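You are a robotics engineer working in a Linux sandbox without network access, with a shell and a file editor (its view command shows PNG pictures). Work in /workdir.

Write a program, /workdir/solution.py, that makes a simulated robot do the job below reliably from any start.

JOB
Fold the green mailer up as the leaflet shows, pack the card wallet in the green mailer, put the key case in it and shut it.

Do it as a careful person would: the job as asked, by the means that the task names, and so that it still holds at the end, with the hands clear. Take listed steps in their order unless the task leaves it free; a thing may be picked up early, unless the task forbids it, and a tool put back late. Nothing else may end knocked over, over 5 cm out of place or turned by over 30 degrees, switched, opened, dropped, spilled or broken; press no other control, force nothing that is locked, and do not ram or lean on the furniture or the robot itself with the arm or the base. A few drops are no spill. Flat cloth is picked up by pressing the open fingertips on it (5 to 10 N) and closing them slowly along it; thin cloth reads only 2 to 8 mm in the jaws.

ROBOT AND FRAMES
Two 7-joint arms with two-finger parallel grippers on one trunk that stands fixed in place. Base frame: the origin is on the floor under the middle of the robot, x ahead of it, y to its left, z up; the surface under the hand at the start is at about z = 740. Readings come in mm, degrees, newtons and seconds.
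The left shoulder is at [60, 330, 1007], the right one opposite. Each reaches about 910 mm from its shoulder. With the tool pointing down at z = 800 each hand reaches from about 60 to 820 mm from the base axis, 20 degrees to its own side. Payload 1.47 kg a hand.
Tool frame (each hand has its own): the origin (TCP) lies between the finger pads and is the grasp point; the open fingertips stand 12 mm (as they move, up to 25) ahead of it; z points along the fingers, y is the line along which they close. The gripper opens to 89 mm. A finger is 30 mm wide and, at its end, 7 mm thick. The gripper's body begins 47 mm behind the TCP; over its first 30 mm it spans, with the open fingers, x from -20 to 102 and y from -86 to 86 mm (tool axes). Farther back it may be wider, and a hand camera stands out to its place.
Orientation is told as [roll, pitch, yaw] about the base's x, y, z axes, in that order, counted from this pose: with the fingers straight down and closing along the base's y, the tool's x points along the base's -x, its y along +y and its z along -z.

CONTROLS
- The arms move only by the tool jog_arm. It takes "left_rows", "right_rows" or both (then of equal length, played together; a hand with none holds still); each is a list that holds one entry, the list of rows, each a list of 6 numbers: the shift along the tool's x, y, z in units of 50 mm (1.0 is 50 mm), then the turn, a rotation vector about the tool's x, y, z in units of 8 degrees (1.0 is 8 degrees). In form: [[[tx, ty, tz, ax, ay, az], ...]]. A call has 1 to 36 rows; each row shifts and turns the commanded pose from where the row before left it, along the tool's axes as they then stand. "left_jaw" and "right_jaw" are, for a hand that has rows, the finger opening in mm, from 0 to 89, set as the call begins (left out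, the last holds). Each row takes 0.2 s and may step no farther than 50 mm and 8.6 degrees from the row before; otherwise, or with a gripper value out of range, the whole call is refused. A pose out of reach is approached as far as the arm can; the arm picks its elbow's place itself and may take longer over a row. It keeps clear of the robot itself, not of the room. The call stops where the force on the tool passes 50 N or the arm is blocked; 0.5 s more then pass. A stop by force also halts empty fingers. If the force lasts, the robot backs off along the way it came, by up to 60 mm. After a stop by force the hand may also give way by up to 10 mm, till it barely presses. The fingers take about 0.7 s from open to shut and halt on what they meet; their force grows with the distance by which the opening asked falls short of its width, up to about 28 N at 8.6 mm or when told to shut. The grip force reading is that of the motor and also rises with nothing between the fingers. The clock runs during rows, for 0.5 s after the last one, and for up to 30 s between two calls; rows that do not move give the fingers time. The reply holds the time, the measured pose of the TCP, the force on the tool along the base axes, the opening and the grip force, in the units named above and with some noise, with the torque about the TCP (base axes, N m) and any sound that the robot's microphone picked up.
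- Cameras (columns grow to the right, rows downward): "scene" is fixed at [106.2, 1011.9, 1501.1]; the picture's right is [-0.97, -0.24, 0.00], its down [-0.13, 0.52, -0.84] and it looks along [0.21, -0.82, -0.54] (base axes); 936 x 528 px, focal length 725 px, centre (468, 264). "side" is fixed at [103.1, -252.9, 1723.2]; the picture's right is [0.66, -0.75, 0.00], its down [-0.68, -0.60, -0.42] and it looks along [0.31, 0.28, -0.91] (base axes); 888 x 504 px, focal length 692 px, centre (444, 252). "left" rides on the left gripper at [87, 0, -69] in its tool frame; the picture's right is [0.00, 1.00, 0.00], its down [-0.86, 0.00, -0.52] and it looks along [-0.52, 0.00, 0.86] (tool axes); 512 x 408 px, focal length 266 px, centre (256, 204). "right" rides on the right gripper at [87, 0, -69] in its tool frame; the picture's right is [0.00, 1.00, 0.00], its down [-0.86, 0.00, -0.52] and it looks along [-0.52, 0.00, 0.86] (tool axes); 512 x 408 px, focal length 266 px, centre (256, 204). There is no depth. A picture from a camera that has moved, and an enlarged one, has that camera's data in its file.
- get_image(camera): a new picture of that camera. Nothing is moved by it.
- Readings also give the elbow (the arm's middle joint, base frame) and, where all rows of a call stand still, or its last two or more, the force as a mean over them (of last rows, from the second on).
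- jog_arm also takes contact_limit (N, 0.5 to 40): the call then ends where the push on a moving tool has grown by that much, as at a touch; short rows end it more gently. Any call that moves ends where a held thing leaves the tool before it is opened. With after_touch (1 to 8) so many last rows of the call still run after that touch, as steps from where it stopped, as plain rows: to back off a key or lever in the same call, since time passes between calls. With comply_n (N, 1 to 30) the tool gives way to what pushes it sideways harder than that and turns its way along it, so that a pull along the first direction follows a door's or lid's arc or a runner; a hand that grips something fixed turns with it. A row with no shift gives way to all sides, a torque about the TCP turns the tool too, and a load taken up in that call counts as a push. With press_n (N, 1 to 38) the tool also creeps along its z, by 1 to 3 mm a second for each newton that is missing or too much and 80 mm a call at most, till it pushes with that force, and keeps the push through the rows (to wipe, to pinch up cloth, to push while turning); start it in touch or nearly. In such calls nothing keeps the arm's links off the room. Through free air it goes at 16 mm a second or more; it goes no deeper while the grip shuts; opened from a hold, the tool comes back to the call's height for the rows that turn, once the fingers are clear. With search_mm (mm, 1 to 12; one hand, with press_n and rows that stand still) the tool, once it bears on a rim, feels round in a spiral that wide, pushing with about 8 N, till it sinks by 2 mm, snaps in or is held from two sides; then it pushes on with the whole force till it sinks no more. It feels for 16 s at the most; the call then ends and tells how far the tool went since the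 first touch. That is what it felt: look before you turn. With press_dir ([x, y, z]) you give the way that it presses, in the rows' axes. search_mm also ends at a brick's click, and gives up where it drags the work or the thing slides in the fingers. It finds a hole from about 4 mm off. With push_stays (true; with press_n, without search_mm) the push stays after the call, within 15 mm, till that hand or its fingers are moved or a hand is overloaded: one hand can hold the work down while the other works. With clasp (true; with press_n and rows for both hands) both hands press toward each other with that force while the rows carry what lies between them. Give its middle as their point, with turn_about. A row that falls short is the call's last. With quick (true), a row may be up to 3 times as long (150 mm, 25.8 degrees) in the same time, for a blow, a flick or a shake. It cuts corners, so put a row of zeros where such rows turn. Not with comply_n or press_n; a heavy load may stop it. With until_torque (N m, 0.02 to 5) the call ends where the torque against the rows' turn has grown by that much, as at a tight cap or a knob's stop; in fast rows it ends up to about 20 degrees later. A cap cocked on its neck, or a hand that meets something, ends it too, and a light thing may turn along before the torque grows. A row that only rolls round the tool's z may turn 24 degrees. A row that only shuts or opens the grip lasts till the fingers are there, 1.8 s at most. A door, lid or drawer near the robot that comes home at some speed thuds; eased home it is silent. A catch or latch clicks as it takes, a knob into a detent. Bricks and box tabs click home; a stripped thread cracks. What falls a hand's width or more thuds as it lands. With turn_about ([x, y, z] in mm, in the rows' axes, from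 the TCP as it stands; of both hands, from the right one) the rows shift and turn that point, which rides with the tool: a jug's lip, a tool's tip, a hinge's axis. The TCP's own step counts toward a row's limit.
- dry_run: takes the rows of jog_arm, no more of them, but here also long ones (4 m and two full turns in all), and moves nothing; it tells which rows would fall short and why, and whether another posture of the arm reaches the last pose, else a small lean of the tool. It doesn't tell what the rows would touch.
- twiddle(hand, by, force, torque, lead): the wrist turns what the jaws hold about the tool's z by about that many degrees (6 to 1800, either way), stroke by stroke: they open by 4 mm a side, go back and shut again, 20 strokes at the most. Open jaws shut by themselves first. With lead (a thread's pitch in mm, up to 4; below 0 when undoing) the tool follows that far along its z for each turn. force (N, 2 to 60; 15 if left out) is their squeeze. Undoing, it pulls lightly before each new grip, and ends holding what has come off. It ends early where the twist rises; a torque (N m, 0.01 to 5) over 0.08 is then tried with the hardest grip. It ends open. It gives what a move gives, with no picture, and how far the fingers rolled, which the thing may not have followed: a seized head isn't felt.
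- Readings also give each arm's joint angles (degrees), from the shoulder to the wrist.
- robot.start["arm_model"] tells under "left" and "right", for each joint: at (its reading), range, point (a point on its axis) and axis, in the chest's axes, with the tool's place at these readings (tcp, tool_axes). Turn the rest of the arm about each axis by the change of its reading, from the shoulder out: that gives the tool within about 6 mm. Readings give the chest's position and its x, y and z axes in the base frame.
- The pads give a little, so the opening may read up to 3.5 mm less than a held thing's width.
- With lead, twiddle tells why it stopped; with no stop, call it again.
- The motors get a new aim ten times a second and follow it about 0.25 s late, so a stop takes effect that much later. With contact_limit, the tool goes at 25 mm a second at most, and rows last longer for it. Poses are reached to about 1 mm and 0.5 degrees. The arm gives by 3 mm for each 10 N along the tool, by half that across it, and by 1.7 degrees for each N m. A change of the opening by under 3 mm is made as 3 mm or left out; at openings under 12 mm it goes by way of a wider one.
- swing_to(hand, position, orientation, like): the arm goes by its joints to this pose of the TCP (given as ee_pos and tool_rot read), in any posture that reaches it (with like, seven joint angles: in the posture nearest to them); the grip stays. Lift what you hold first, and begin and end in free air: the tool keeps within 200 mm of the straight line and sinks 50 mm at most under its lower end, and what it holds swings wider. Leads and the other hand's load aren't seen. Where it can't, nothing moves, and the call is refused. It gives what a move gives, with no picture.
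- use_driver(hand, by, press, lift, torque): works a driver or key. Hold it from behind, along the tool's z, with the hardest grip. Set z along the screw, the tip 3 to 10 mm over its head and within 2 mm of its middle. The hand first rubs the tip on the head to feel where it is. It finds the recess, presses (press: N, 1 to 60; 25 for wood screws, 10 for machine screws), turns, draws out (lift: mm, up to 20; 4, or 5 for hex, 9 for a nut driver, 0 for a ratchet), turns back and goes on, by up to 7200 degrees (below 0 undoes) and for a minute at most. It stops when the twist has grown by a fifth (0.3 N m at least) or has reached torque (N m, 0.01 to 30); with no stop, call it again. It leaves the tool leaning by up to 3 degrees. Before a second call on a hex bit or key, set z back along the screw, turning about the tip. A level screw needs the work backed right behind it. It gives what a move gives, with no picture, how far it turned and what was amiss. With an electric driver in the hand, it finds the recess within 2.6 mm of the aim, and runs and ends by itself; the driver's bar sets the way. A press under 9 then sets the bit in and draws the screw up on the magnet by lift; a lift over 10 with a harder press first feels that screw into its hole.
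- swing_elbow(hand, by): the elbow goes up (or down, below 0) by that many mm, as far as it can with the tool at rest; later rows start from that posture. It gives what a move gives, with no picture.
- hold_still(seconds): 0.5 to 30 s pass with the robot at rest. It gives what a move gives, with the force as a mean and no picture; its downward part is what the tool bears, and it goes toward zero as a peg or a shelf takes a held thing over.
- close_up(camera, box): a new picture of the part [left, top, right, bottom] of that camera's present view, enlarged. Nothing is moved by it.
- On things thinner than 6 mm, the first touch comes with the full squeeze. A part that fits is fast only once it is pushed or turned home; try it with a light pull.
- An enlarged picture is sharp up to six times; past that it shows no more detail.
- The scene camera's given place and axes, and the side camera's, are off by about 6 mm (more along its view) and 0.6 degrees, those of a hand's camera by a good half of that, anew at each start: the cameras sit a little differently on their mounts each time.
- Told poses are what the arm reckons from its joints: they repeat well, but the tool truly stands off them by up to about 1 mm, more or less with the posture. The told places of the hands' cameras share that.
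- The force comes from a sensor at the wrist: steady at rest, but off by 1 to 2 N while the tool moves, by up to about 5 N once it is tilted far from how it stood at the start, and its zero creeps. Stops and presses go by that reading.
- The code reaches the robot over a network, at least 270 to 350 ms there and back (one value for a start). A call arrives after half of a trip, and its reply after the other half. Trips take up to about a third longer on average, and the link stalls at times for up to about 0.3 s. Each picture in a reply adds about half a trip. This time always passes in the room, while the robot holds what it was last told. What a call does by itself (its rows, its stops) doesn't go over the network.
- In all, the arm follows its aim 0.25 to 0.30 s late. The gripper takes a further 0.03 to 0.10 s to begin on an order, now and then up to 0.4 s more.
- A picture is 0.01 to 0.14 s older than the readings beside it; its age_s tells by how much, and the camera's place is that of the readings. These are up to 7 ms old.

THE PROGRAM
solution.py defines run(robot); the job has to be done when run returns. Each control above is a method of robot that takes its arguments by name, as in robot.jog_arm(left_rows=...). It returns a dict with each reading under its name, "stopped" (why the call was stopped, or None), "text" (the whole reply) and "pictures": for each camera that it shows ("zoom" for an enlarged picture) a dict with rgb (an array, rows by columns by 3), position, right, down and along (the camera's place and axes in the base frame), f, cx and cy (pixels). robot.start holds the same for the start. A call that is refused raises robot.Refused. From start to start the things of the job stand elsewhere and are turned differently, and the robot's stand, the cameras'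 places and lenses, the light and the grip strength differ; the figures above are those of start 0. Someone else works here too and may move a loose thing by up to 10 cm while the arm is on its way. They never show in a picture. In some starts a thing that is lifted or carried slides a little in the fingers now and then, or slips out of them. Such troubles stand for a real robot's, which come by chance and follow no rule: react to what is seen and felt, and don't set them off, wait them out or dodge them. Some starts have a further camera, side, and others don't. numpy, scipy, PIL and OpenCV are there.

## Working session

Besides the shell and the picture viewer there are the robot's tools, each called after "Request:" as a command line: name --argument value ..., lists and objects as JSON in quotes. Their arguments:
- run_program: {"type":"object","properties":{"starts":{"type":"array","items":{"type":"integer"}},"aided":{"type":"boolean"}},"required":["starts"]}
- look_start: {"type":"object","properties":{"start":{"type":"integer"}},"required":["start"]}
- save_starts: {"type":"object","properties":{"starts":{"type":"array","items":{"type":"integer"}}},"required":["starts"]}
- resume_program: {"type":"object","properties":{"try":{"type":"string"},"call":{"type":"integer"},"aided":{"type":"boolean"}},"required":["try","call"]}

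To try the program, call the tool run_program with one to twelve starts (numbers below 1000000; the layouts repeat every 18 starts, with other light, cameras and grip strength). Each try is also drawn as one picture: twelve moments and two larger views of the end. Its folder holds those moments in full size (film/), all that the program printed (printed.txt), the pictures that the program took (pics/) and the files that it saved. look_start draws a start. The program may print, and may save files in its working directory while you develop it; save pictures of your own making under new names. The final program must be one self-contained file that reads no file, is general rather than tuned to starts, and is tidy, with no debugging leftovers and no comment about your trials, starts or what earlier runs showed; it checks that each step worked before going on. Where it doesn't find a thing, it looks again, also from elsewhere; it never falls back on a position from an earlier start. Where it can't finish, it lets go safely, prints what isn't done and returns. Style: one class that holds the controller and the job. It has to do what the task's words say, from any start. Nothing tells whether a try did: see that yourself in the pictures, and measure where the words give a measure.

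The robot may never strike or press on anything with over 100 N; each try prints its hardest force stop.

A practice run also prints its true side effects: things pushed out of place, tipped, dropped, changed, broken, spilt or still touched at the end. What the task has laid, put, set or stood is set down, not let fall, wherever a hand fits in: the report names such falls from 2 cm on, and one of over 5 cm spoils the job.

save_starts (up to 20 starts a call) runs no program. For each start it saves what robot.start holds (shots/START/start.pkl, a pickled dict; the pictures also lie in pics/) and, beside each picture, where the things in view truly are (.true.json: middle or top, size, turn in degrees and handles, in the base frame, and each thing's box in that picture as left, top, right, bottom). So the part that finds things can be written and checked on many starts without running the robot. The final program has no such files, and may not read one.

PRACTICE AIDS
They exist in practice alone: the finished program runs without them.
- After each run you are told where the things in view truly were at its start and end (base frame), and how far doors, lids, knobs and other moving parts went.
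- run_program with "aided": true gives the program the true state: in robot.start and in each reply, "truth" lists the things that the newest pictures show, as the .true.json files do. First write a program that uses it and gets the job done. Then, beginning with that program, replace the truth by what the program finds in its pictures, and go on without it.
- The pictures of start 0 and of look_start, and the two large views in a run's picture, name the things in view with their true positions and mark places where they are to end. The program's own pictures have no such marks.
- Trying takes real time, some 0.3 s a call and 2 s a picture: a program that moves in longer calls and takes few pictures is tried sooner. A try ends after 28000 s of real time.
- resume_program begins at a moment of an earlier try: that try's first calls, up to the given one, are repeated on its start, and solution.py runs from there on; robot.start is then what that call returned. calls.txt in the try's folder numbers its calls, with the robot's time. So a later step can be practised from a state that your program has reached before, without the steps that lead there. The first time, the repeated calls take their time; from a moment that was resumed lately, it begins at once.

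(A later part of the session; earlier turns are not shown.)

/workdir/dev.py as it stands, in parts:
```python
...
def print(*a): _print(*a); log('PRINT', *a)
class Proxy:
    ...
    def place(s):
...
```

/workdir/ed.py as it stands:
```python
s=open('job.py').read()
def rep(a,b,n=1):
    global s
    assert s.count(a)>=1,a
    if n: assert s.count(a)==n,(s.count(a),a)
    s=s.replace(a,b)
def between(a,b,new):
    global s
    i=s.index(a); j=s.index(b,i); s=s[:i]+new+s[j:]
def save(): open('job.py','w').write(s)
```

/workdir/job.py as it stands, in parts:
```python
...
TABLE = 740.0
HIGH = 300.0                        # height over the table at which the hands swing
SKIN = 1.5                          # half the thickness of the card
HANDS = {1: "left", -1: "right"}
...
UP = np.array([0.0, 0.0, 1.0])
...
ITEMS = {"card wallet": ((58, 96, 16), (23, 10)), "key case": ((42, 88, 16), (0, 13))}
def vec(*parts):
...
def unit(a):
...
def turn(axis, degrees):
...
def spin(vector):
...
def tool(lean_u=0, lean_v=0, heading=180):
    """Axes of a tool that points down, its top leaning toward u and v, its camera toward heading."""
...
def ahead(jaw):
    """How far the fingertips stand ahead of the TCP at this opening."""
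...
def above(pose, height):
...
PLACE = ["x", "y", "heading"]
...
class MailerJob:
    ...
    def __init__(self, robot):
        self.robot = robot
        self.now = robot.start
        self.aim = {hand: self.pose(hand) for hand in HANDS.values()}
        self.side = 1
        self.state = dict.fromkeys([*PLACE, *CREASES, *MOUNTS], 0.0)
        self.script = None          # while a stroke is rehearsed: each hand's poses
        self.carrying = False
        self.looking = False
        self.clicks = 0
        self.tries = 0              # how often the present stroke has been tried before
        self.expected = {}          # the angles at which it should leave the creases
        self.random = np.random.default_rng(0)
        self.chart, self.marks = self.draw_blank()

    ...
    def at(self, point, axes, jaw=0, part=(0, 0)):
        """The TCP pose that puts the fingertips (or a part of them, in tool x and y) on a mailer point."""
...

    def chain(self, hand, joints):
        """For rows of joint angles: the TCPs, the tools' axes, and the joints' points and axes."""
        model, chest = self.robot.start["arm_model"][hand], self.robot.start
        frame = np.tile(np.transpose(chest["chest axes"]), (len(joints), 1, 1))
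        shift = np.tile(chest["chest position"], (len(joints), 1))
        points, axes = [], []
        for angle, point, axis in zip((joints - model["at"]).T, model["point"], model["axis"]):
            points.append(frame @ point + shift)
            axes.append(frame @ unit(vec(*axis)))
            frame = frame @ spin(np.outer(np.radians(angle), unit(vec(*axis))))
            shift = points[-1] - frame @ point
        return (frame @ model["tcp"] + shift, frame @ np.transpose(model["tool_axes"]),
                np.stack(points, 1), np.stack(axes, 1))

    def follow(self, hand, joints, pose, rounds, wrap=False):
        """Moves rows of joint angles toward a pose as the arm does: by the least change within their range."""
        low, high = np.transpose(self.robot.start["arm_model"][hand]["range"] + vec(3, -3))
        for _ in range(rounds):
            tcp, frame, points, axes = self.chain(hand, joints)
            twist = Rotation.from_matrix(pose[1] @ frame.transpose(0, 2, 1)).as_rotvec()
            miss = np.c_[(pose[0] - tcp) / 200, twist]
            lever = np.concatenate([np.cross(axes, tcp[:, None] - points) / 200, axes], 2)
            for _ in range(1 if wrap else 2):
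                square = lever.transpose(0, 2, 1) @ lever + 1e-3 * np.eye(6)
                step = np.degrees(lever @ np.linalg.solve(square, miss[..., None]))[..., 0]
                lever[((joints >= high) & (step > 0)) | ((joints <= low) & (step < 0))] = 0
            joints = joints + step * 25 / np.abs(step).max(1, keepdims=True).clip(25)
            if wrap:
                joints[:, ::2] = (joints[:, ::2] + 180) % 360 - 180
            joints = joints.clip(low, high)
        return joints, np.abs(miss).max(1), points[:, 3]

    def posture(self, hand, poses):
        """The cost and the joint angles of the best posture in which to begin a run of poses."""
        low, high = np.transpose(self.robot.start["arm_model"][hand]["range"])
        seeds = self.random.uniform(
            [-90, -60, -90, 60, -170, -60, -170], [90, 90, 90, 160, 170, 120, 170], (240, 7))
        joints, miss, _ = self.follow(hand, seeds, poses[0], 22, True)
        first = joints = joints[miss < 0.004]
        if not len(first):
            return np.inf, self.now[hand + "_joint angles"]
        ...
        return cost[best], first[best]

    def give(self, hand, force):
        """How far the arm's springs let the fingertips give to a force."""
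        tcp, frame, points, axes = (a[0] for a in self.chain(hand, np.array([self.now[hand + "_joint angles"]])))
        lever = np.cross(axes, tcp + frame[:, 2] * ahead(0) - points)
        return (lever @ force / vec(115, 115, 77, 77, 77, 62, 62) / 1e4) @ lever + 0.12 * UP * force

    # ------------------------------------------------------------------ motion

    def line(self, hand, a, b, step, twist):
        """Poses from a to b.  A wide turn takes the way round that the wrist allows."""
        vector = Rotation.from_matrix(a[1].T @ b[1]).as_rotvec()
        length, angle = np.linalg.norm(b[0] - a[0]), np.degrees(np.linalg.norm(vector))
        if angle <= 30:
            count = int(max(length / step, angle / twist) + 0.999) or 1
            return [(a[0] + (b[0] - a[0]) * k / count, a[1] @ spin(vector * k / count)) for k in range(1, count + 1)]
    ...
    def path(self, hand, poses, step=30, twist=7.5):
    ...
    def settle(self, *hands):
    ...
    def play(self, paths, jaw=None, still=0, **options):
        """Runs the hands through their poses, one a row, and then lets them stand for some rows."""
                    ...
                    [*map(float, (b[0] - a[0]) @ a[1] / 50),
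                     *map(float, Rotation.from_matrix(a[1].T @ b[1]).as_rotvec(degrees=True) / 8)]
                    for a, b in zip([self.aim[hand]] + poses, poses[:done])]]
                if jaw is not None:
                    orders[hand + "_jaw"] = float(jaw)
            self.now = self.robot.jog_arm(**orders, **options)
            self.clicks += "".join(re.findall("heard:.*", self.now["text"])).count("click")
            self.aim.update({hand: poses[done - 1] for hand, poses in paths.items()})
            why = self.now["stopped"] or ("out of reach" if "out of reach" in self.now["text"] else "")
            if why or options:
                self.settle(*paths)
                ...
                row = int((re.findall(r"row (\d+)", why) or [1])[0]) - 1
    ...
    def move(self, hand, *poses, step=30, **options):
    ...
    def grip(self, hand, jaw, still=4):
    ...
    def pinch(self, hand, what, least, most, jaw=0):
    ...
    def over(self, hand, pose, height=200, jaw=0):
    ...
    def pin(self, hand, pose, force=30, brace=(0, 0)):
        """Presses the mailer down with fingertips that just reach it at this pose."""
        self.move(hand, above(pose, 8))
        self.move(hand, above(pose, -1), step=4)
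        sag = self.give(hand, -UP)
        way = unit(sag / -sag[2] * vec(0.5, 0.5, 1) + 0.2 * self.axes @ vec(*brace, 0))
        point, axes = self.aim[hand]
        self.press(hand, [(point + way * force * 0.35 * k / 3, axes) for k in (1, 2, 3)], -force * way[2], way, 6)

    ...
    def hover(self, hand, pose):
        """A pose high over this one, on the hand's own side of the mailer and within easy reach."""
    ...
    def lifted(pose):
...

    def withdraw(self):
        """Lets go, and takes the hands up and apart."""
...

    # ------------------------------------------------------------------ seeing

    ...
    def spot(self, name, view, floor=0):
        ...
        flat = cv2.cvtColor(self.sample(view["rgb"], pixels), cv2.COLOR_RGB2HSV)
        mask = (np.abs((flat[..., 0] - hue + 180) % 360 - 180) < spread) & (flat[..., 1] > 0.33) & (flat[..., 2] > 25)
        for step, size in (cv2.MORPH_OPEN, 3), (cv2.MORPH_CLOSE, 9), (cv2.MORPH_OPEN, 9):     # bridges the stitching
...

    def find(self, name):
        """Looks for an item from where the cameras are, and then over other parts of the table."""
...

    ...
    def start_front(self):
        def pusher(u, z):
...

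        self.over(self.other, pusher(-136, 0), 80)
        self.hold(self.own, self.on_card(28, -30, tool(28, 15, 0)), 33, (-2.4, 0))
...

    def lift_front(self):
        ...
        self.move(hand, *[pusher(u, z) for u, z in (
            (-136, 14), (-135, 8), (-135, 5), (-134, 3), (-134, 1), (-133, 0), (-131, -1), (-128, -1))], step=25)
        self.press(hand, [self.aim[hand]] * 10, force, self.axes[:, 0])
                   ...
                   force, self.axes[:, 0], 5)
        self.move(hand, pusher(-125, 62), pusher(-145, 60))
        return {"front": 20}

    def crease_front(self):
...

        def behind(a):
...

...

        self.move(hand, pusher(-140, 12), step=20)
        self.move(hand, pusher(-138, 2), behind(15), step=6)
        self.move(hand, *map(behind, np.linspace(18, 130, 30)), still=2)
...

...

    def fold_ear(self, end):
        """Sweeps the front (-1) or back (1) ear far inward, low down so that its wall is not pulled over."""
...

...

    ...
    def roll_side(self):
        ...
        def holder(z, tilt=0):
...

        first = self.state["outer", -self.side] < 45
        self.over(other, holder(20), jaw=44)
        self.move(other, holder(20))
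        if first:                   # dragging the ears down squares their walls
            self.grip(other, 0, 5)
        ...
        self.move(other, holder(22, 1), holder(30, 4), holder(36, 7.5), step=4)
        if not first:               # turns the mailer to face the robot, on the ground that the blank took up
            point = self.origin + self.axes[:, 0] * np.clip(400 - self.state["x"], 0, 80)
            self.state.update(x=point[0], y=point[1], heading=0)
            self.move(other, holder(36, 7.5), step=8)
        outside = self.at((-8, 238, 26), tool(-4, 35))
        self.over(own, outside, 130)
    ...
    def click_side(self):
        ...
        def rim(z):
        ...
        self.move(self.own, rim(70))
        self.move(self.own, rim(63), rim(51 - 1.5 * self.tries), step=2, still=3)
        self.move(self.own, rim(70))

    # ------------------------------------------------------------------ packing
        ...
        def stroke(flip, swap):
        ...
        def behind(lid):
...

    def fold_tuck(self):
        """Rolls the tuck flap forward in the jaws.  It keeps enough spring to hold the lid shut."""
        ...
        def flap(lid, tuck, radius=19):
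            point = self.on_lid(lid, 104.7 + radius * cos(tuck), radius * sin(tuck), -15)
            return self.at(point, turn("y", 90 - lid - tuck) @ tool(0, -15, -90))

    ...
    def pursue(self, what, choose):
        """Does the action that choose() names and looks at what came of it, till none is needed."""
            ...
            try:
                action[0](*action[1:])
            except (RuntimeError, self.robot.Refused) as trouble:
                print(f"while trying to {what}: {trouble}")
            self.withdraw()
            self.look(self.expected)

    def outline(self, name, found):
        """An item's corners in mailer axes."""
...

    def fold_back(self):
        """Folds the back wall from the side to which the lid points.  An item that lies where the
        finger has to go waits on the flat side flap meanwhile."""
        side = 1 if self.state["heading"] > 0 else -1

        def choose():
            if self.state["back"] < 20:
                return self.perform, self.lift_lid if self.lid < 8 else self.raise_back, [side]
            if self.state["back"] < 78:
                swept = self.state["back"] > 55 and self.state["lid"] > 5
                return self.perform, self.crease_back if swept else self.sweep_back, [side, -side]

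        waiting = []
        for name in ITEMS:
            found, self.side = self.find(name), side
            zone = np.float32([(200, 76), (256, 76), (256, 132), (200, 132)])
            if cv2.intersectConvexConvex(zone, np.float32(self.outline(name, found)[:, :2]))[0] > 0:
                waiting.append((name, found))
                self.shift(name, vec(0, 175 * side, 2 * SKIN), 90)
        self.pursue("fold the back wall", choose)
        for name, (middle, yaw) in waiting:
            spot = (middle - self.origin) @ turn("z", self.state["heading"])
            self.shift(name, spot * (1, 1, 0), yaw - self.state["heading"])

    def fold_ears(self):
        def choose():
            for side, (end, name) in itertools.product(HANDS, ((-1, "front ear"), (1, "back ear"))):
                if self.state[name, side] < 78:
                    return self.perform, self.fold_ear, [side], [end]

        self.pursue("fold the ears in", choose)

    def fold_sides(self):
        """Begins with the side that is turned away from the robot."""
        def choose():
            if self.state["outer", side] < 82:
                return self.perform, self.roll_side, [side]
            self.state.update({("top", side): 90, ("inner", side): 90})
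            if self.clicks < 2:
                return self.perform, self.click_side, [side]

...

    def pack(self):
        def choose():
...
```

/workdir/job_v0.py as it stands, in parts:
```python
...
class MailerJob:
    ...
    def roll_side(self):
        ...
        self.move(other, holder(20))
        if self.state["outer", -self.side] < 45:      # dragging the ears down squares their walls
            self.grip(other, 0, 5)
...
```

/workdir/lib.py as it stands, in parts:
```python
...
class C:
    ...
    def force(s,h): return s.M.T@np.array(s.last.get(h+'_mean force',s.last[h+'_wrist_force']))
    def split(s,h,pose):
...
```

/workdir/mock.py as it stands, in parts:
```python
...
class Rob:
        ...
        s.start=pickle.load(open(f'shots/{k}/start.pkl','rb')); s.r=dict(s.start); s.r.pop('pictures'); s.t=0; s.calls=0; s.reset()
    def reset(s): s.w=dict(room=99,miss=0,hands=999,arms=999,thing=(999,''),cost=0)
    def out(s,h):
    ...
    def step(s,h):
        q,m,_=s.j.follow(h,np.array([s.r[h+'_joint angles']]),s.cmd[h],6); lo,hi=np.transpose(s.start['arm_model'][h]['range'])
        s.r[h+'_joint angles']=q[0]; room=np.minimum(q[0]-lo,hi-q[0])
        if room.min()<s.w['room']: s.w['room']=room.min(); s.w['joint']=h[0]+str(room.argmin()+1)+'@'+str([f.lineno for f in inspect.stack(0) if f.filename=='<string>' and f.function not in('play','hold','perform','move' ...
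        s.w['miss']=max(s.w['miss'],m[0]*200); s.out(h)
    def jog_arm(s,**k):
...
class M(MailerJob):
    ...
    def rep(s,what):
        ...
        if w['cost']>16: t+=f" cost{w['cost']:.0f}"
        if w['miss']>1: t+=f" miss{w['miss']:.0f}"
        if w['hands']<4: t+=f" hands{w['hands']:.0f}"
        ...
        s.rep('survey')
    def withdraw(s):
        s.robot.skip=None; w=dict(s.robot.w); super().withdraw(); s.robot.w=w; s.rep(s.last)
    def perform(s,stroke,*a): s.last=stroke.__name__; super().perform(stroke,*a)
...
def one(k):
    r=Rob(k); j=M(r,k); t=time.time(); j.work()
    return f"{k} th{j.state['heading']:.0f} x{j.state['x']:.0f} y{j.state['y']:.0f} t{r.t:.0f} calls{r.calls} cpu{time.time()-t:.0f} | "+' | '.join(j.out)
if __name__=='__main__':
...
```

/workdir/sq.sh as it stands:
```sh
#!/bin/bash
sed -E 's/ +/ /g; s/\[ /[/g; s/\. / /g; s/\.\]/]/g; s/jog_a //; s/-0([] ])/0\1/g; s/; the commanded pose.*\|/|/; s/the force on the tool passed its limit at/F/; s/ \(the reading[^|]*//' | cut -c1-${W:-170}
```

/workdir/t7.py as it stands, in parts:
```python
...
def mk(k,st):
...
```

View /tmp/a.png

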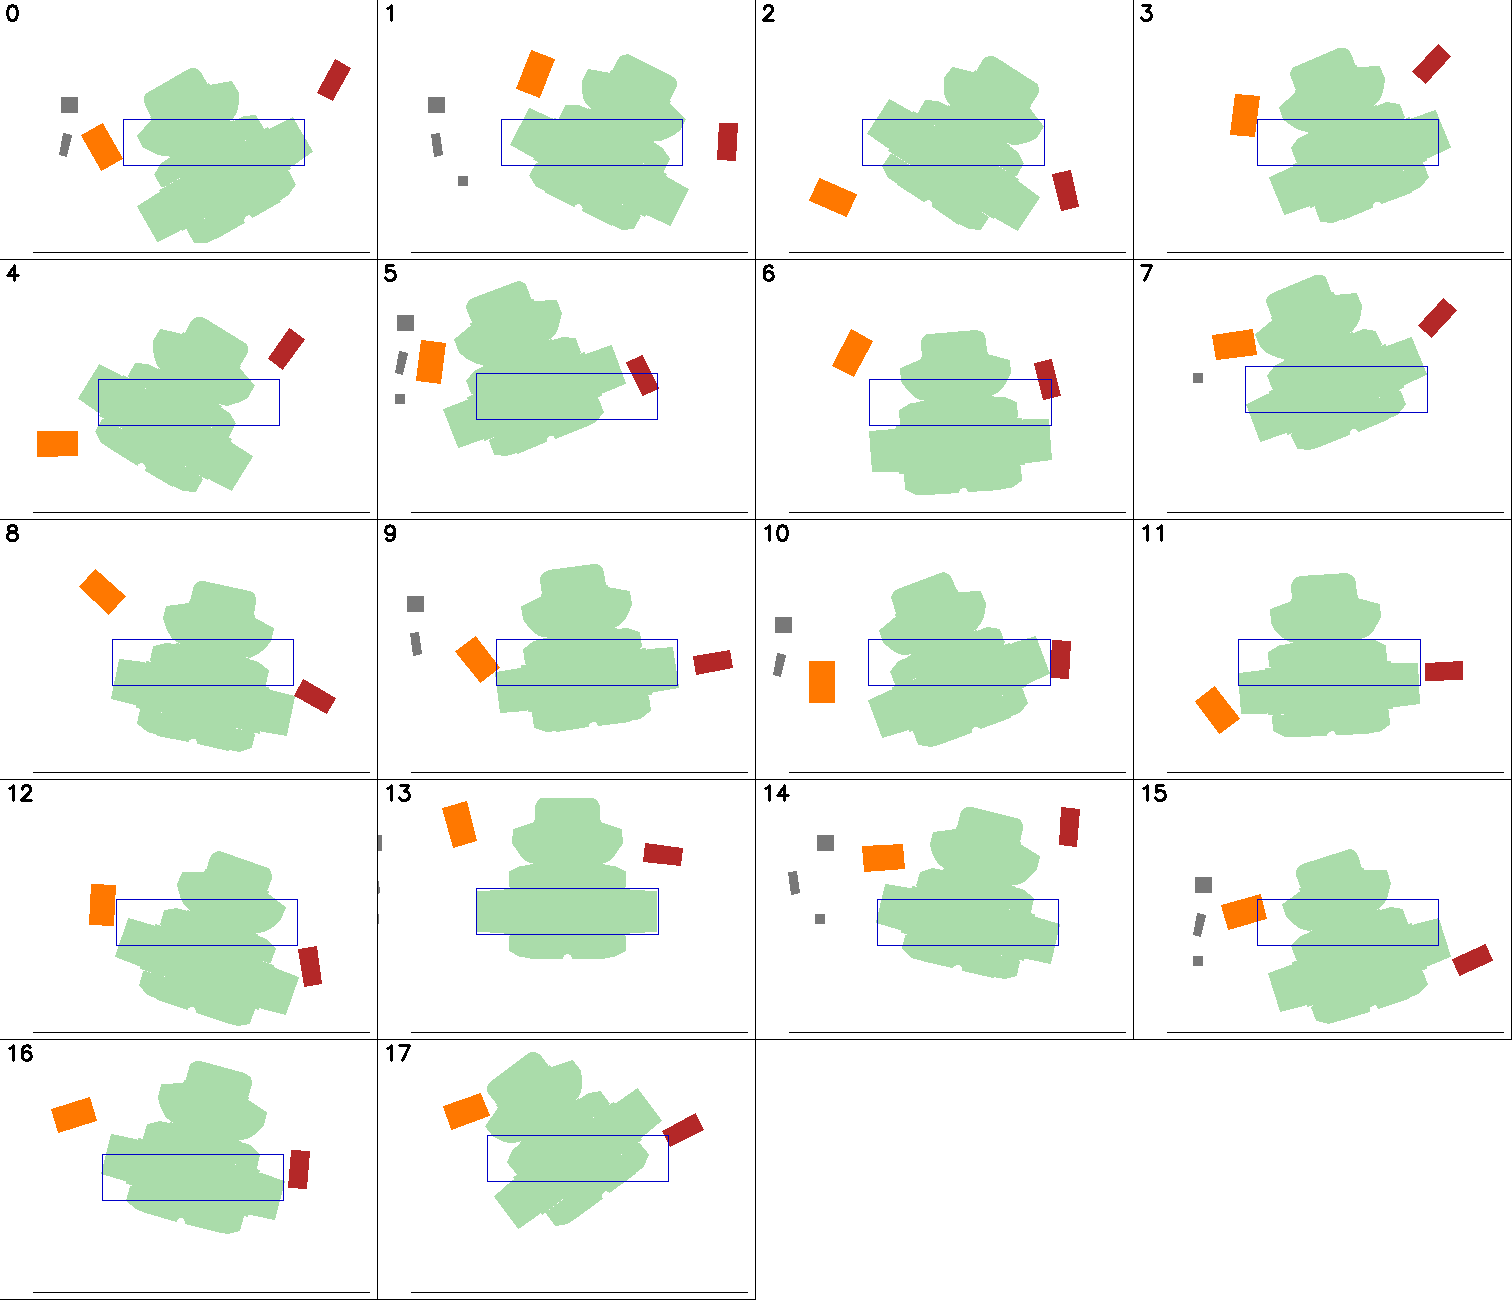

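```bash
cd /workdir
grep -nE "spot|^##|MOVED" runs/049_start5/log.txt | ./sq.sh | head -20; grep -h "MOVED" runs/05[0-3]*/log.txt | grep -vE "jaw cover|thread reel" | ./sq.sh | head -40; head -c 600 runs/049_start5/printed.txt; ls runs/049_start5
```

```text
13:## lift_front ({1: 'left', -1: 'right'},)
32:## crease_front ({1: 'left', -1: 'right'},)
54: spot card wallet left [520.2 353.1 748 ] (array([2.2, 0.1, 0 ]), np.float32(-0.1))
56: spot key case left [483.7 -153.6 748 ] (array([-1.3, -3.6, 0 ]), np.float32(-0.3))
57:## lift_lid ([1],)
77:## raise_back ([1],)
96:## sweep_back ([1, -1],)
115:## crease_back ([1, -1],)
138:## crease_back ([1, -1],)
161:## crease_back ([1, -1],)
184:## crease_back ([1, -1],)
 MOVED mailer [-43 33 1]
 MOVED mailer [0 0 40]
 MOVED mailer [1 1 -39]
 MOVED mailer [-1 0 40]
 MOVED mailer [0 0 -39]
 MOVED card wallet [-170 26 82] to [404 201 830] 0.0
 MOVED pin knob [0 62 0] to [430 390 749] 90.0
 MOVED pin knob [0 -62 0] to [430 328 749] 90.0
 MOVED pin knob [0 62 0] to [430 390 749] 90.0
 MOVED card wallet [-1 -214 -58] to [403 -13 772] -1.0
 MOVED card wallet [0 0 -19] to [403 -13 753] -1.0
 MOVED key case [-204 30 83] to [444 -237 831] 48.0
 MOVED key case [-47 6 0] to [397 -231 831] -1.0
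 MOVED key case [6 214 -42] to [403 -17 789] -1.0
 MOVED key case [1 1 -22] to [404 -16 767] -1.0
 MOVED mailer [1 -1 40]
 MOVED mailer [-1 1 -40]
 MOVED mailer [-1 0 40]
 MOVED mailer [51 -30 -1]
 MOVED mailer [0 0 -39]
 MOVED pin knob [0 62 0] to [380 490 749] 90.0
 MOVED pin knob [0 -62 0] to [380 428 749] 90.0
 MOVED pin knob [0 62 0] to [380 490 749] 90.0
 MOVED pin knob [0 -62 0] to [380 428 749] 90.0
 MOVED pin knob [0 62 0] to [380 490 749] 90.0
 MOVED pin knob [0 -62 0] to [380 428 749] 90.0
 MOVED pin knob [0 62 0] to [380 490 749] 90.0
 MOVED pin knob [0 -62 0] to [380 428 749] 90.0
 MOVED pin knob [0 62 0] to [380 490 749] 90.0
 MOVED pin knob [0 -62 0] to [380 428 749] 90.0
 MOVED pin knob [0 62 0] to [380 490 749] 90.0
 MOVED card wallet [71 -62 83] to [392 281 831] -180.0
 MOVED pin knob [0 -62 0] to [380 428 749] 90.0
 MOVED pin knob [0 62 0] to [380 490 749] 90.0
 MOVED pin knob [0 -62 0] to [380 428 749] 90.0
 MOVED card wallet [-1 -215 -59] to [391 66 772] 180.0
 MOVED card wallet [0 0 -21] to [391 66 751] 180.0
 MOVED key case [-146 50 83] to [402 -150 831] 14.0
 MOVED key case [-10 4 -1] to [392 -146 830] 0.0
 MOVED key case [1 215 -41] to [394 68 790] 0.0
could not fold the back wall; not done: folding the mailer, packing the card wallet and the key case, shutting the mailer
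calls.txt
film
film.png
log.txt
pics
printed.txt
solution.py
states.txt
```

```bash
cd /workdir && cp job.py job_053.py && python3 - <<'E'
exec(open('ed.py').read())
rep('''SKIN = 1.5   ''','''PLATE = 185.0                       # the fingertips keep this far ahead to clear the robot's base plate
SKIN = 1.5   ''')
between('    def chain(self','    # ------------------------------------------------------------------ motion','''    def chain(self, hand, joints):
        """For rows of joint angles: the TCPs, the tools' axes, the joints' points, and what each joint
        does to the tool (its shift in units of 200 mm, and its turn)."""
        model, chest = self.robot.start["arm_model"][hand], self.robot.start
        frame = np.tile(np.transpose(chest["chest axes"]), (len(joints), 1, 1))
        shift = np.tile(chest["chest position"], (len(joints), 1))
        points, axes = [], []
        for angle, point, axis in zip((joints - model["at"]).T, model["point"], model["axis"]):
            points.append(frame @ point + shift)
            axes.append(frame @ unit(vec(*axis)))
            frame = frame @ spin(np.outer(np.radians(angle), unit(vec(*axis))))
            shift = points[-1] - frame @ point
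        tcp, points, axes = frame @ model["tcp"] + shift, np.stack(points, 1), np.stack(axes, 1)
        return (tcp, frame @ np.transpose(model["tool_axes"]), points,
                np.concatenate([np.cross(axes, tcp[:, None] - points) / 200, axes], 2))

    def follow(self, hand, joints, pose, rounds, wrap=False):
        """Moves rows of joint angles toward a pose as the arm does: by the least change within their range."""
        low, high = np.transpose(self.robot.start["arm_model"][hand]["range"] + vec(3, -3))
        for _ in range(rounds):
            tcp, frame, _, lever = self.chain(hand, joints)
            twist = Rotation.from_matrix(pose[1] @ frame.transpose(0, 2, 1)).as_rotvec()
            miss = np.c_[(pose[0] - tcp) / 200, twist]
            for _ in range(1 if wrap else 2):
                square = lever.transpose(0, 2, 1) @ lever + 1e-3 * np.eye(6)
                step = np.degrees(lever @ np.linalg.solve(square, miss[..., None]))[..., 0]
                lever[((joints >= high) & (step > 0)) | ((joints <= low) & (step < 0))] = 0
            joints = joints + step * 25 / np.abs(step).max(1, keepdims=True).clip(25)
            if wrap:
                joints[:, ::2] = (joints[:, ::2] + 180) % 360 - 180
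            joints = joints.clip(low, high)
        return joints, np.abs(miss).max(1)

    def strain(self, hand, joints):
        """For rows of joint angles, by how much the arm is too near a singular posture, a joint's
        limit, its own column, the table or the other arm, and the base plate."""
        low, high = np.transpose(self.robot.start["arm_model"][hand]["range"])
        tcp, frame, points, lever = self.chain(hand, joints)
        shoulder, elbow, wrist, tip = points[:, 1], points[:, 3], points[:, 5], tcp + frame[:, :, 2] * ahead(0)
        return [(0.2 - np.linalg.svd(lever, compute_uv=False)[:, -1]) * 150,
                16 - np.minimum(joints - low, high - joints).min(1),
                (235 - np.linalg.norm(wrist - shoulder, axis=1)) / 3,
                np.maximum(1050 - elbow[:, 2], 260 - elbow[:, 1] * np.sign(shoulder[:, 1])) / 8,
                np.minimum(PLATE - tip[:, 0], TABLE + 15 - tip[:, 2]) * 3]

    def posture(self, hand, poses):
        """The cost and the joint angles of the best posture in which to begin a run of poses."""
        seeds = self.random.uniform(
            [-90, -60, -90, 60, -170, -60, -170], [90, 90, 90, 160, 170, 120, 170], (240, 7))
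        joints, miss = self.follow(hand, seeds, poses[0], 22, True)
        first = joints = joints[miss < 0.004]
        if not len(first):
            return np.inf, self.now[hand + "_joint angles"]
        worst, last = 0, None
        for pose in poses:
            if last and np.linalg.norm(pose[0] - last[0]) / 20 + np.linalg.norm(pose[1] - last[1]) / 0.2 < 1 \\
                    and pose[0][2] > TABLE + 35:
                continue
            before, last = joints, pose
            joints, miss = self.follow(hand, joints, pose, 4)
            jump = np.abs(joints - before).max(1)
            worst = np.maximum(worst, [*self.strain(hand, joints), (miss - 0.006) * 1000, (jump - 40) * 0.3])
        cost = worst.sum(0) + 6 * (first[:, 5] < 0)
        contortion = np.abs(first[:, [2, 4]]).sum(1) + 4 * (-30 - first[:, 1]).clip(0)
        best = np.argmin(cost + 0.015 * contortion)
        return cost[best], first[best]

    def give(self, hand, force):
        """How far the arm's springs let the fingertips give to a force."""
        _, frame, _, lever = (a[0] for a in self.chain(hand, np.array([self.now[hand + "_joint angles"]])))
        lever = 200 * lever[:, :3] + np.cross(lever[:, 3:], frame[:, 2] * ahead(0))
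        return (lever @ force / vec(115, 115, 77, 77, 77, 62, 62) / 1e4) @ lever + 0.12 * UP * force

''')
rep('''            why = self.now["stopped"] or ("out of reach" if "out of reach" in self.now["text"] else "")
''','''            short = max(map(float, re.findall(r"short by ([\\d.]+) mm", self.now["text"])), default=0)
            why = self.now["stopped"] or ("out of reach" if short > 6 else "")
''')
rep('''        self.move(hand, above(pose, 8))
        self.move(hand, above(pose, -1), step=4)
''','''        self.move(hand, above(pose, 8))
        if self.script is None and self.strain(hand, np.array([self.now[hand + "_joint angles"]]))[0] > 12:
            raise RuntimeError("the arm is too near a singular posture to press")
        self.move(hand, above(pose, -1), step=4)
''')
between('    def withdraw(self','    # ------------------------------------------------------------------ seeing','''    def withdraw(self, back=0):
        """Lets go, draws the fingers back by so many mm, and takes the hands up and apart."""
        self.carrying = False
        for hand in HANDS.values():
            self.settle(hand)
            if self.tip(hand)[2] < 220 and 1.5 < self.now[hand + "_width"] < 20:
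                self.grip(hand, 26)
        for distance in back, 0, 0:
            paths = {}
            for hand, (point, axes) in self.aim.items():
                if point[2] < TABLE + HIGH - 25:
                    clear = point - distance * axes[:, 2], axes
                    paths[hand] = self.path(hand, [clear, self.lifted(clear), self.hover(hand, clear)], 40)
            try:
                self.play(paths)
            except RuntimeError as trouble:
                print("on the way up:", trouble)
            self.settle()

''')
between('        mask = (np.abs((flat','    def find(self','''        tinted = (np.abs((flat[..., 0] - hue + 180) % 360 - 180) < spread) & (flat[..., 2] > 25)
        for saturation in 0.33, 0.5, 0.6, 0.68:         # the higher ones tell leather from wood beside it
            mask = np.uint8(tinted & (flat[..., 1] > saturation))
            for step, size in (cv2.MORPH_OPEN, 3), (cv2.MORPH_CLOSE, 9), (cv2.MORPH_OPEN, 9):
                mask = cv2.morphologyEx(mask, step, cv2.getStructuringElement(cv2.MORPH_ELLIPSE, (size, size)))
            for outline in cv2.findContours(mask, cv2.RETR_EXTERNAL, cv2.CHAIN_APPROX_NONE)[0]:
                corners = 1.5 * cv2.boxPoints(cv2.minAreaRect(outline))[:, ::-1] - 500
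                across, along = sorted(np.diff(corners[:3], axis=0), key=np.linalg.norm)
                size = np.linalg.norm([across, along], axis=1)
                if np.abs(size - (width + 5, length + 5)).max() < 13 and 3 * cv2.contourArea(outline) > size.prod():
                    middle = self.origin + vec(*corners.mean(0), floor + thick / 2)
                    return middle, np.degrees(np.arctan2(across[1], across[0]))
        return None

''')
rep('self.over(self.other, pusher(-136, 0), 80)','self.over(self.other, pusher(-133, 0), 80)')
rep('(-136, 14), (-135, 8), (-135, 5), (-134, 3), (-134, 1), (-133, 0), (-131, -1), (-128, -1))','(-133, 14), (-133, 8), (-133, 5), (-133, 3), (-132, 1), (-132, 0), (-130, -1), (-128, -1))')
rep('pusher(-125, 62), pusher(-145, 60))','pusher(-125, 62), pusher(-140, 60))')
rep('pusher(-140, 12), step=20)','pusher(-132, 14), step=20)')
rep('pusher(-138, 2), behind(15)','pusher(-131, 2), behind(15)')
rep('''        if not first:               # turns the mailer to face the robot, on the ground that the blank took up
            point = self.origin + self.axes[:, 0] * np.clip(400 - self.state["x"], 0, 80)
            self.state.update(x=point[0], y=point[1], heading=0)
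            self.move(other, holder(36, 7.5), step=8)
''','')
rep('''        first = self.state["outer", -self.side] < 45
''','')
rep('''        if first:                   # dragging the ears down squares their walls''','''        if self.state["outer", -self.side] < 45:        # dragging the ears down squares their walls''')
rep('''    def fold_ear(self, end):''','''    def slide(self, place, heading):
        """Takes the mailer by its front wall and slides it to another place."""
        def wall():
            return self.at((-54, 35, 35), tool(0, 0, heading))

        self.over(self.own, wall(), jaw=40)
        self.move(self.own, wall())
        self.pinch(self.own, "the front wall", 1.5, 7)
        poses = []
        for step in np.linspace([self.state[name] for name in PLACE], place, 15):
            self.state.update(zip(PLACE, step))
            poses.append(wall())
        self.move(self.own, *poses, still=2)
        self.grip(self.own, 30)
        return {"lid": self.state["lid"]}

    def fold_ear(self, end):''')
rep('''            try:
                action[0](*action[1:])
            except (RuntimeError, self.robot.Refused) as trouble:
                print(f"while trying to {what}: {trouble}")
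            self.withdraw()
''','''            try:
                action[0](*action[1:])
                self.withdraw()
            except (RuntimeError, self.robot.Refused) as trouble:
                print(f"while trying to {what}: {trouble}")
                self.withdraw(70)
''')
between('    def fold_back(self','    def pack(self','''    def fold_back(self):
        """An item that lies where the finger has to go waits on the flat side flap meanwhile."""
        zone = np.float32([(200, 76), (256, 76), (256, 132), (200, 132)])
        near = 1 if self.state["heading"] > 0 else -1       # the side to which the lid points
        waiting = {}

        def in_the_way(side):
            self.side = side
            return [name for name, found in items.items()
                    if cv2.intersectConvexConvex(zone, np.float32(self.outline(name, found)[:, :2]))[0] > 0]

        def choose():
            if self.state["back"] < 20:
                items.update({name: self.find(name) for name in ITEMS})
                for name in in_the_way(near):
                    waiting[name] = items[name]
                    self.shift(name, vec(0, 175 * near, 2 * SKIN), 90)
                sides = [near] if in_the_way(-near) else [near, -near]
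                return self.perform, self.lift_lid if self.lid < 8 else self.raise_back, sides
            if self.state["back"] < 78:
                swept = self.state["back"] > 55 and self.state["lid"] > 5
                return self.perform, self.crease_back if swept else self.sweep_back, [near, -near]

        items = {}
        self.pursue("fold the back wall", choose)
        for name, (middle, yaw) in waiting.items():
            spot = (middle - self.origin) @ turn("z", self.state["heading"])
            self.shift(name, spot * (1, 1, 0), yaw - self.state["heading"])

    def line_up(self):
        """Slides the mailer toward where both arms reach round it best, as far as the items leave room."""
        def awkward(places):
            return (((places - vec(430, 0, 0)) / (40, 60, 12)) ** 2).sum(-1)

        def choose():
            if (np.abs(vec(*[self.state[name] for name in PLACE]) - best) > (15, 15, 6)).any():
                return self.perform, self.slide, HANDS, [tuple(best)], (90, -90)

        here = vec(*[self.state[name] for name in PLACE])
        if awkward(here) < 2:
            return
        self.side = 1
        corners = [self.outline(name, self.find(name)) @ self.axes.T + self.origin for name in ITEMS]
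        rims = np.linspace(corners, np.roll(corners, 1, 1), 8).reshape(-1, 3) @ (1, 1j, 0)
        shifts = vec(*itertools.product(range(-20, 121, 10), range(-60, 31, 10), range(-40, 41, 5)))
        x, y, heading = (here + np.linspace(0, shifts, 9)).T[..., None]
        seen = (rims - x - 1j * y) * np.exp(-1j * np.radians(heading))
        left, right = (222 if self.state["outer", side] < 45 else 150 for side in HANDS)
        overlap = np.minimum(62 - np.abs(seen.real), np.minimum(left - seen.imag, right + seen.imag)).clip(0)
        best = here + shifts[np.argmin(awkward(here + shifts) + 5 * overlap.max((1, 2)))]
        if awkward(best) < awkward(here) - 1:
            self.pursue("line the mailer up", choose)

    def fold_ears(self):
        def choose():
            for side, (end, name) in itertools.product(HANDS, ((-1, "front ear"), (1, "back ear"))):
                if self.state[name, side] < 78:
                    return self.perform, self.fold_ear, [side], [end]

        self.line_up()
        self.pursue("fold the ears in", choose)

    def fold_sides(self):
        """Begins with the side that is turned away from the robot."""
        def choose():
            if self.state["outer", side] < 82:
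                return self.perform, self.roll_side, [side]
            self.state.update({("top", side): 90, ("inner", side): 90})
            if not self.presses or self.clicks < 2 and self.presses < 4:
                return self.perform, self.click_side, [side]

        for side in (-1, 1) if self.state["heading"] > 0 else (1, -1):
            self.clicks = self.presses = 0
            self.pursue("roll a side wall over and click it home", choose)
            if self.clicks < 2:
                print(f"the {HANDS[side]} wall stands, but not both of its tabs were heard to click")
            self.line_up()

''')
rep('''        self.move(self.own, rim(63), rim(51 - 1.5 * self.tries), step=2, still=3)
''','''        self.move(self.own, rim(63), rim(51 - 1.5 * self.tries), step=2, still=3)
        self.presses += self.script is None
''')
rep('''        self.clicks = 0
        self.tries''','''        self.clicks = 0             # heard since a side wall was begun
        self.presses = 0            # on that wall
        self.tries''')
rep('''            self.withdraw()
            print(f"{trouble}; not done''','''            self.withdraw(70)
            print(f"{trouble}; not done''')
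save()
m=open('mock.py').read()
m=m.replace("q,m,_=s.j.follow","q,m=s.j.follow").replace("def withdraw(s):","def withdraw(s,b=0):").replace("super().withdraw();","super().withdraw(b);")
m=m.replace("s.w['miss']=max(s.w['miss'],m[0]*200); s.out(h)","s.w['miss']=max(s.w['miss'],m[0]*200); s.out(h); st=np.array(s.j.strain(h,q))[:,0]; s.w['sing']=max(s.w['sing'],st[0]); s.w['fold']=max(s.w['fold'],st[2]); s.w['plate']=max(s.w['plate'],st[4])")
m=m.replace("thing=(999,''),cost=0)","thing=(999,''),cost=0,sing=0,fold=0,plate=0)")
m=m.replace("        if w['miss']>1:","        for n,lim in (('sing',8),('fold',5),('plate',1)):\n            if w[n]>lim: t+=f\" {n}{w[n]:.0f}\"\n        if what=='slide': t+=' ->'+str(vec(*[s.state[n] for n in PLACE]))\n        if w['miss']>1:")
m=m.replace("""return f"{k} th{j.state['heading']:.0f} x{j.state['x']:.0f} y{j.state['y']:.0f} t""","""return f"{k} t""")
open('mock.py','w').write(m)
E
time python3 mock.py 2>&1 | grep -v "^done" | sed -E 's/ +/ /g; s/\[ /[/g; s/\. / /g; s/\.\]/]/g'
```

```text
0 t1058 calls381 cpu23 | crease_front-1: hands4 arms115 | slide+1: ->[433 -36 0] | stroke-1: card wallet:3 | fold_tuck-1: cost22
1 t1061 calls381 cpu22 | slide+1: ->[432 -18 -2] | fold_ear+1: card wallet:0 | stroke-1: card wallet:3 | fold_tuck+1: cost25 sing11
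2 t1047 calls379 cpu23 | crease_front+1: hands4 | slide+1: ->[427 0 2] | fold_ear+1: fold7 | stroke+1: cost16 | stroke-1: fold6 card wallet:3 | fold_tuck+1: cost24
3 t1051 calls380 cpu20 | slide+1: ->[433 -38 2] | stroke-1: card wallet:3 | fold_tuck-1: cost20
4 t1055 calls380 cpu20 | crease_front+1: hands3 arms113 | slide+1: ->[431 26 -1] | stroke-1: card wallet:3 | fold_tuck+1: cost21
5 t1074 calls391 cpu21 | slide+1: ->[425 97 1] | slide+1: ->[425 37 1] | stroke-1: card wallet:3 | fold_tuck-1: cost18
6 t1055 calls380 cpu22 | slide+1: ->[408 23 -11] | fold_ear-1: fold9 | roll_side-1: fold10 | stroke-1: card wallet:3
7 t1128 calls419 cpu24 | slide+1: ->[431 -2 2] | stroke-1: card wallet:3 | fold_tuck-1: cost22
8 t1053 calls379 cpu20 | slide+1: ->[428 -3 -2] | stroke-1: card wallet:3 | fold_tuck+1: cost23 sing9
9 t1055 calls384 cpu19 | fold_ear+1: cost25 fold18 | slide+1: ->[429 3 -2] | stroke-1: card wallet:3 | fold_tuck+1: cost23
10 t1046 calls379 cpu19 | slide+1: ->[432 16 1] | fold_ear+1: fold6 | stroke-1: card wallet:3 | fold_tuck+1: cost23 sing9
11 t1055 calls380 cpu20 | slide+1: ->[429 15 -2] | stroke+1: fold6 | stroke-1: card wallet:3 | fold_tuck+1: cost21
12 t1074 calls391 cpu22 | crease_front-1: hands4 | slide+1: ->[365 17 21] | fold_ear+1: cost40 fold27 | slide+1: ->[415 -43 1] | stroke-1: card wallet:3 | fold_tuck-1: cost20
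13 t1025 calls368 cpu20 | stroke-1: card wallet:3 | fold_tuck+1: cost21
14 t1026 calls368 cpu19 | crease_back-1: hands3 | fold_ear-1: cost24 fold18 | stroke-1: card wallet:3
15 t1044 calls379 cpu22 | lift_front-1: plate5 | crease_front-1: plate2 hands4 arms116 | slide+1: ->[429 -57 -2] | stroke-1: card wallet:3 | fold_tuck+1: cost18
16 t1026 calls368 cpu17 | crease_back-1: hands4 | stroke-1: card wallet:3
17 t1162 calls431 cpu21 | slide+1: ->[488 34 27] | roll_side-1: cost19 | slide+1: ->[468 4 2] | stroke-1: card wallet:3 | fold_tuck+1: cost23 sing11
real	3m11.012s
user	6m9.057s
sys	0m1.238s
```

```bash
cd /workdir && cat > t10.py <<'E'
exec(open('t7.py').read().split("def trace")[0])
import sys
np.set_printoptions(precision=0)
def parts(j,stroke,side,*a):
    st=dict(j.state); j.side,j.script=side,{}; stroke(*a)
    for h in j.script: j.move(h,j.lifted(j.aim[h]))
    runs,j.script=j.script,None; j.state=st; out=''
    for h,poses in runs.items():
        c,q=j.posture(h,poses); x=q[None]; S=[]; Q=[]
        for p in poses: x,m=j.follow(h,x,p,5); S.append([*np.array(j.strain(h,x))[:,0],(m[0]-.006)*1000]); Q.append(x[0])
        S=np.array(S).clip(0); i=S.sum(1).argmax()
        out+=f" | {h[0]} {c:.0f}"+(f" {S.max(0)} @{i}/{len(S)} q{Q[i]}" if c>4 else '')
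    return out
def state(n):
    s={'front':88,'back':84,'lid':-26}
    if n>0: s.update({(e,k):90 for e in('front ear','back ear') for k in(1,-1)})
    if n>1: s.update({(e,k):90 for e in('outer','top','inner') for k in(1,-1)})
    if n>2: s.update(back=89.5,lid=0)
    if n>3: s.update(tuck=62)
    return s
if __name__=='__main__':
  for x in 400,430,460,490:
    for name,n,a in (('fold_ear',0,(-1,)),('fold_ear',0,(1,)),('roll_side',1,()),('stand_lid',2,()),('fold_wing',3,()),('fold_tuck',3,()),('shut_lid',4,())):
        j=mk(0,dict(x=x,y=0,heading=0,**{})); j.state.update(state(n)); j.pinch=lambda *a,**k:None
        print(x,name,a,parts(j,getattr(j,name),1,*a))
E
python3 t10.py | sed -E 's/ +/ /g; s/\[ /[/g; s/\. / /g; s/\.\]/]/g'
```

```text
400 fold_ear (-1,) | r 0 | l 6 [0 0 0 0 0 0] @0/54 q[95 -39 -42 127 157 -61 63]
400 fold_ear (1,) | r 0 | l 0
400 roll_side () | r 0 | l 0
400 stand_lid () | l 0 | r 0
400 fold_wing () | r 0 | l 0
400 fold_tuck () | l 0 | r 16 [1 9 0 0 0 0] @0/43 q[-34 54 101 87 134 -88 -29]
400 shut_lid () | l 0 | r 14 [0 0 0 14 0 0] @23/65 q[-84 -33 111 108 40 88 102]
430 fold_ear (-1,) | r 0 | l 3
430 fold_ear (1,) | r 0 | l 0
430 roll_side () | r 0 | l 0
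430 stand_lid () | l 0 | r 0
430 fold_wing () | r 0 | l 0
430 fold_tuck () | l 0 | r 24 [11 0 0 14 0 0] @26/43 q[86 15 -46 139 24 -12 103]
430 shut_lid () | l 0 | r 11 [0 0 0 11 0 0] @23/65 q[-101 -29 128 103 33 85 106]
460 fold_ear (-1,) | r 0 | l 0
460 fold_ear (1,) | r 0 | l 0
460 roll_side () | r 0 | l 1
460 stand_lid () | l 0 | r 0
460 fold_wing () | r 0 | l 0
460 fold_tuck () | l 0 | r 23 [10 0 0 13 0 0] @26/43 q[72 17 -35 134 20 -11 104]
460 shut_lid () | l 0 | r 10 [0 0 0 11 0 0] @23/65 q[68 30 -42 96 30 86 107]
490 fold_ear (-1,) | r 0 | l 0
490 fold_ear (1,) | r 0 | l 0
490 roll_side () | r 0 | l 0
490 stand_lid () | l 0 | r 0
490 fold_wing () | r 0 | l 0
490 fold_tuck () | l 0 | r 21 [9 0 0 12 0 0] @26/43 q[60 19 -27 129 18 -9 104]
490 shut_lid () | l 0 | r 10 [0 0 0 10 0 0] @23/65 q[58 33 -34 89 28 88 108]
```

```bash
cd /workdir && python3 - <<'E'
exec(open('ed.py').read())
rep('    def fold_tuck(self):','    def fold_tuck(self, lean, heading):')
rep('turn("y", 90 - lid - tuck) @ tool(0, -15, -90))','turn("y", 90 - lid - tuck) @ tool(0, -lean, heading))')
open('/tmp/job_try.py','w').write(s)
E
cat > t11.py <<'E'
exec(open('t10.py').read().split("if __name__")[0]); exec(open('/tmp/job_try.py').read())
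for x,y in (440,0),(460,40),(460,-40):
  for lean in -10,0,15,30:
    for hd in -90,90:
        j=mk(0,dict(x=x,y=y,heading=0)); j.state.update(state(3)); j.pinch=lambda *a,**k:None
        print(x,y,lean,hd,parts(j,j.fold_tuck,1,lean,hd))
E
python3 t11.py | sed -E 's/ +/ /g; s/\[ /[/g; s/\. / /g; s/\.\]/]/g'; grep -E "posture|## (fold_tuck|shut_lid)" runs/053_start{4,14}/log.txt | ./sq.sh | tail -20
```

```text
440 0 -10 -90 | l 0 | r 24 [0 0 0 24 0 0] @31/44 q[120 67 -77 133 14 3 153]
440 0 -10 90 | l 0 | r 0
440 0 0 -90 | l 0 | r 23 [0 0 0 23 0 0] @30/43 q[116 58 -73 139 17 -15 145]
440 0 0 90 | l 0 | r 0
440 0 15 -90 | l 0 | r 24 [11 0 0 14 0 0] @26/43 q[81 16 -43 137 22 -12 105]
440 0 15 90 | l 0 | r 0
440 0 30 -90 | l 0 | r 6 [5 0 0 0 0 0] @24/43 q[-21 16 56 132 34 2 77]
440 0 30 90 | l 0 | r 0
460 40 -10 -90 | l 0 | r 25 [0 0 0 25 0 0] @31/44 q[115 68 -75 123 11 8 156]
460 40 -10 90 | l 0 | r 0
460 40 0 -90 | l 0 | r 24 [0 0 0 24 0 0] @29/43 q[113 61 -73 131 5 -9 157]
460 40 0 90 | l 0 | r 0
460 40 15 -90 | l 0 | r 21 [3 0 0 18 0 0] @30/43 q[90 40 -48 135 22 -37 121]
460 40 15 90 | l 0 | r 0
460 40 30 -90 | l 0 | r 3
460 40 30 90 | l 0 | r 0
460 -40 -10 -90 | l 0 | r 24 [0 0 0 24 0 0] @30/44 q[115 63 -77 137 8 -4 155]
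460 -40 -10 90 | l 0 | r 0
460 -40 0 -90 | l 0 | r 22 [0 0 0 22 0 0] @30/43 q[107 50 -65 140 29 -23 127]
460 -40 0 90 | l 0 | r 0
460 -40 15 -90 | l 0 | r 24 [18 0 0 6 0 0] @26/43 q[53 12 -18 137 33 -13 87]
460 -40 15 90 | l 0 | r 0
460 -40 30 -90 | l 0 | r 4
460 -40 30 90 | l 0 | r 0
runs/053_start4/log.txt: posture right 8 [92.6 -67.5 -50.8 150.9 -49.5 49.1 -74.3]
runs/053_start4/log.txt: posture right 15 [-45.4 -21.7 59.8 116.2 34.7 74.6 93.3]
runs/053_start4/log.txt: posture left 11 [-57.8 -29.8 52 121.1 38.2 83.3 73.8]
runs/053_start4/log.txt: posture right 12 [92.4 -11.8 -55.7 111.6 -10 75.3 128.8]
runs/053_start14/log.txt: posture right 8 [-89.5 82.7 150.8 154.3 -40.4 85.6 -86.3]
runs/053_start14/log.txt: posture left 6 [-87.3 67.6 114.2 122.4 -28.6 77.3 -154 ]
runs/053_start14/log.txt: posture right 10 [-34.5 38.6 81.8 83.5 152.6 -79.4 -40.7]
runs/053_start14/log.txt: posture left 10 [79.2 -15.4 -56.3 115.3 2.1 69.8 107.9]
runs/053_start14/log.txt: posture right 8 [-43.3 -21.9 55.6 116.1 18.4 77.4 101.7]
runs/053_start14/log.txt: posture left 10 [90.6 -18 -57.7 113.8 -15.5 76.5 122.3]
```

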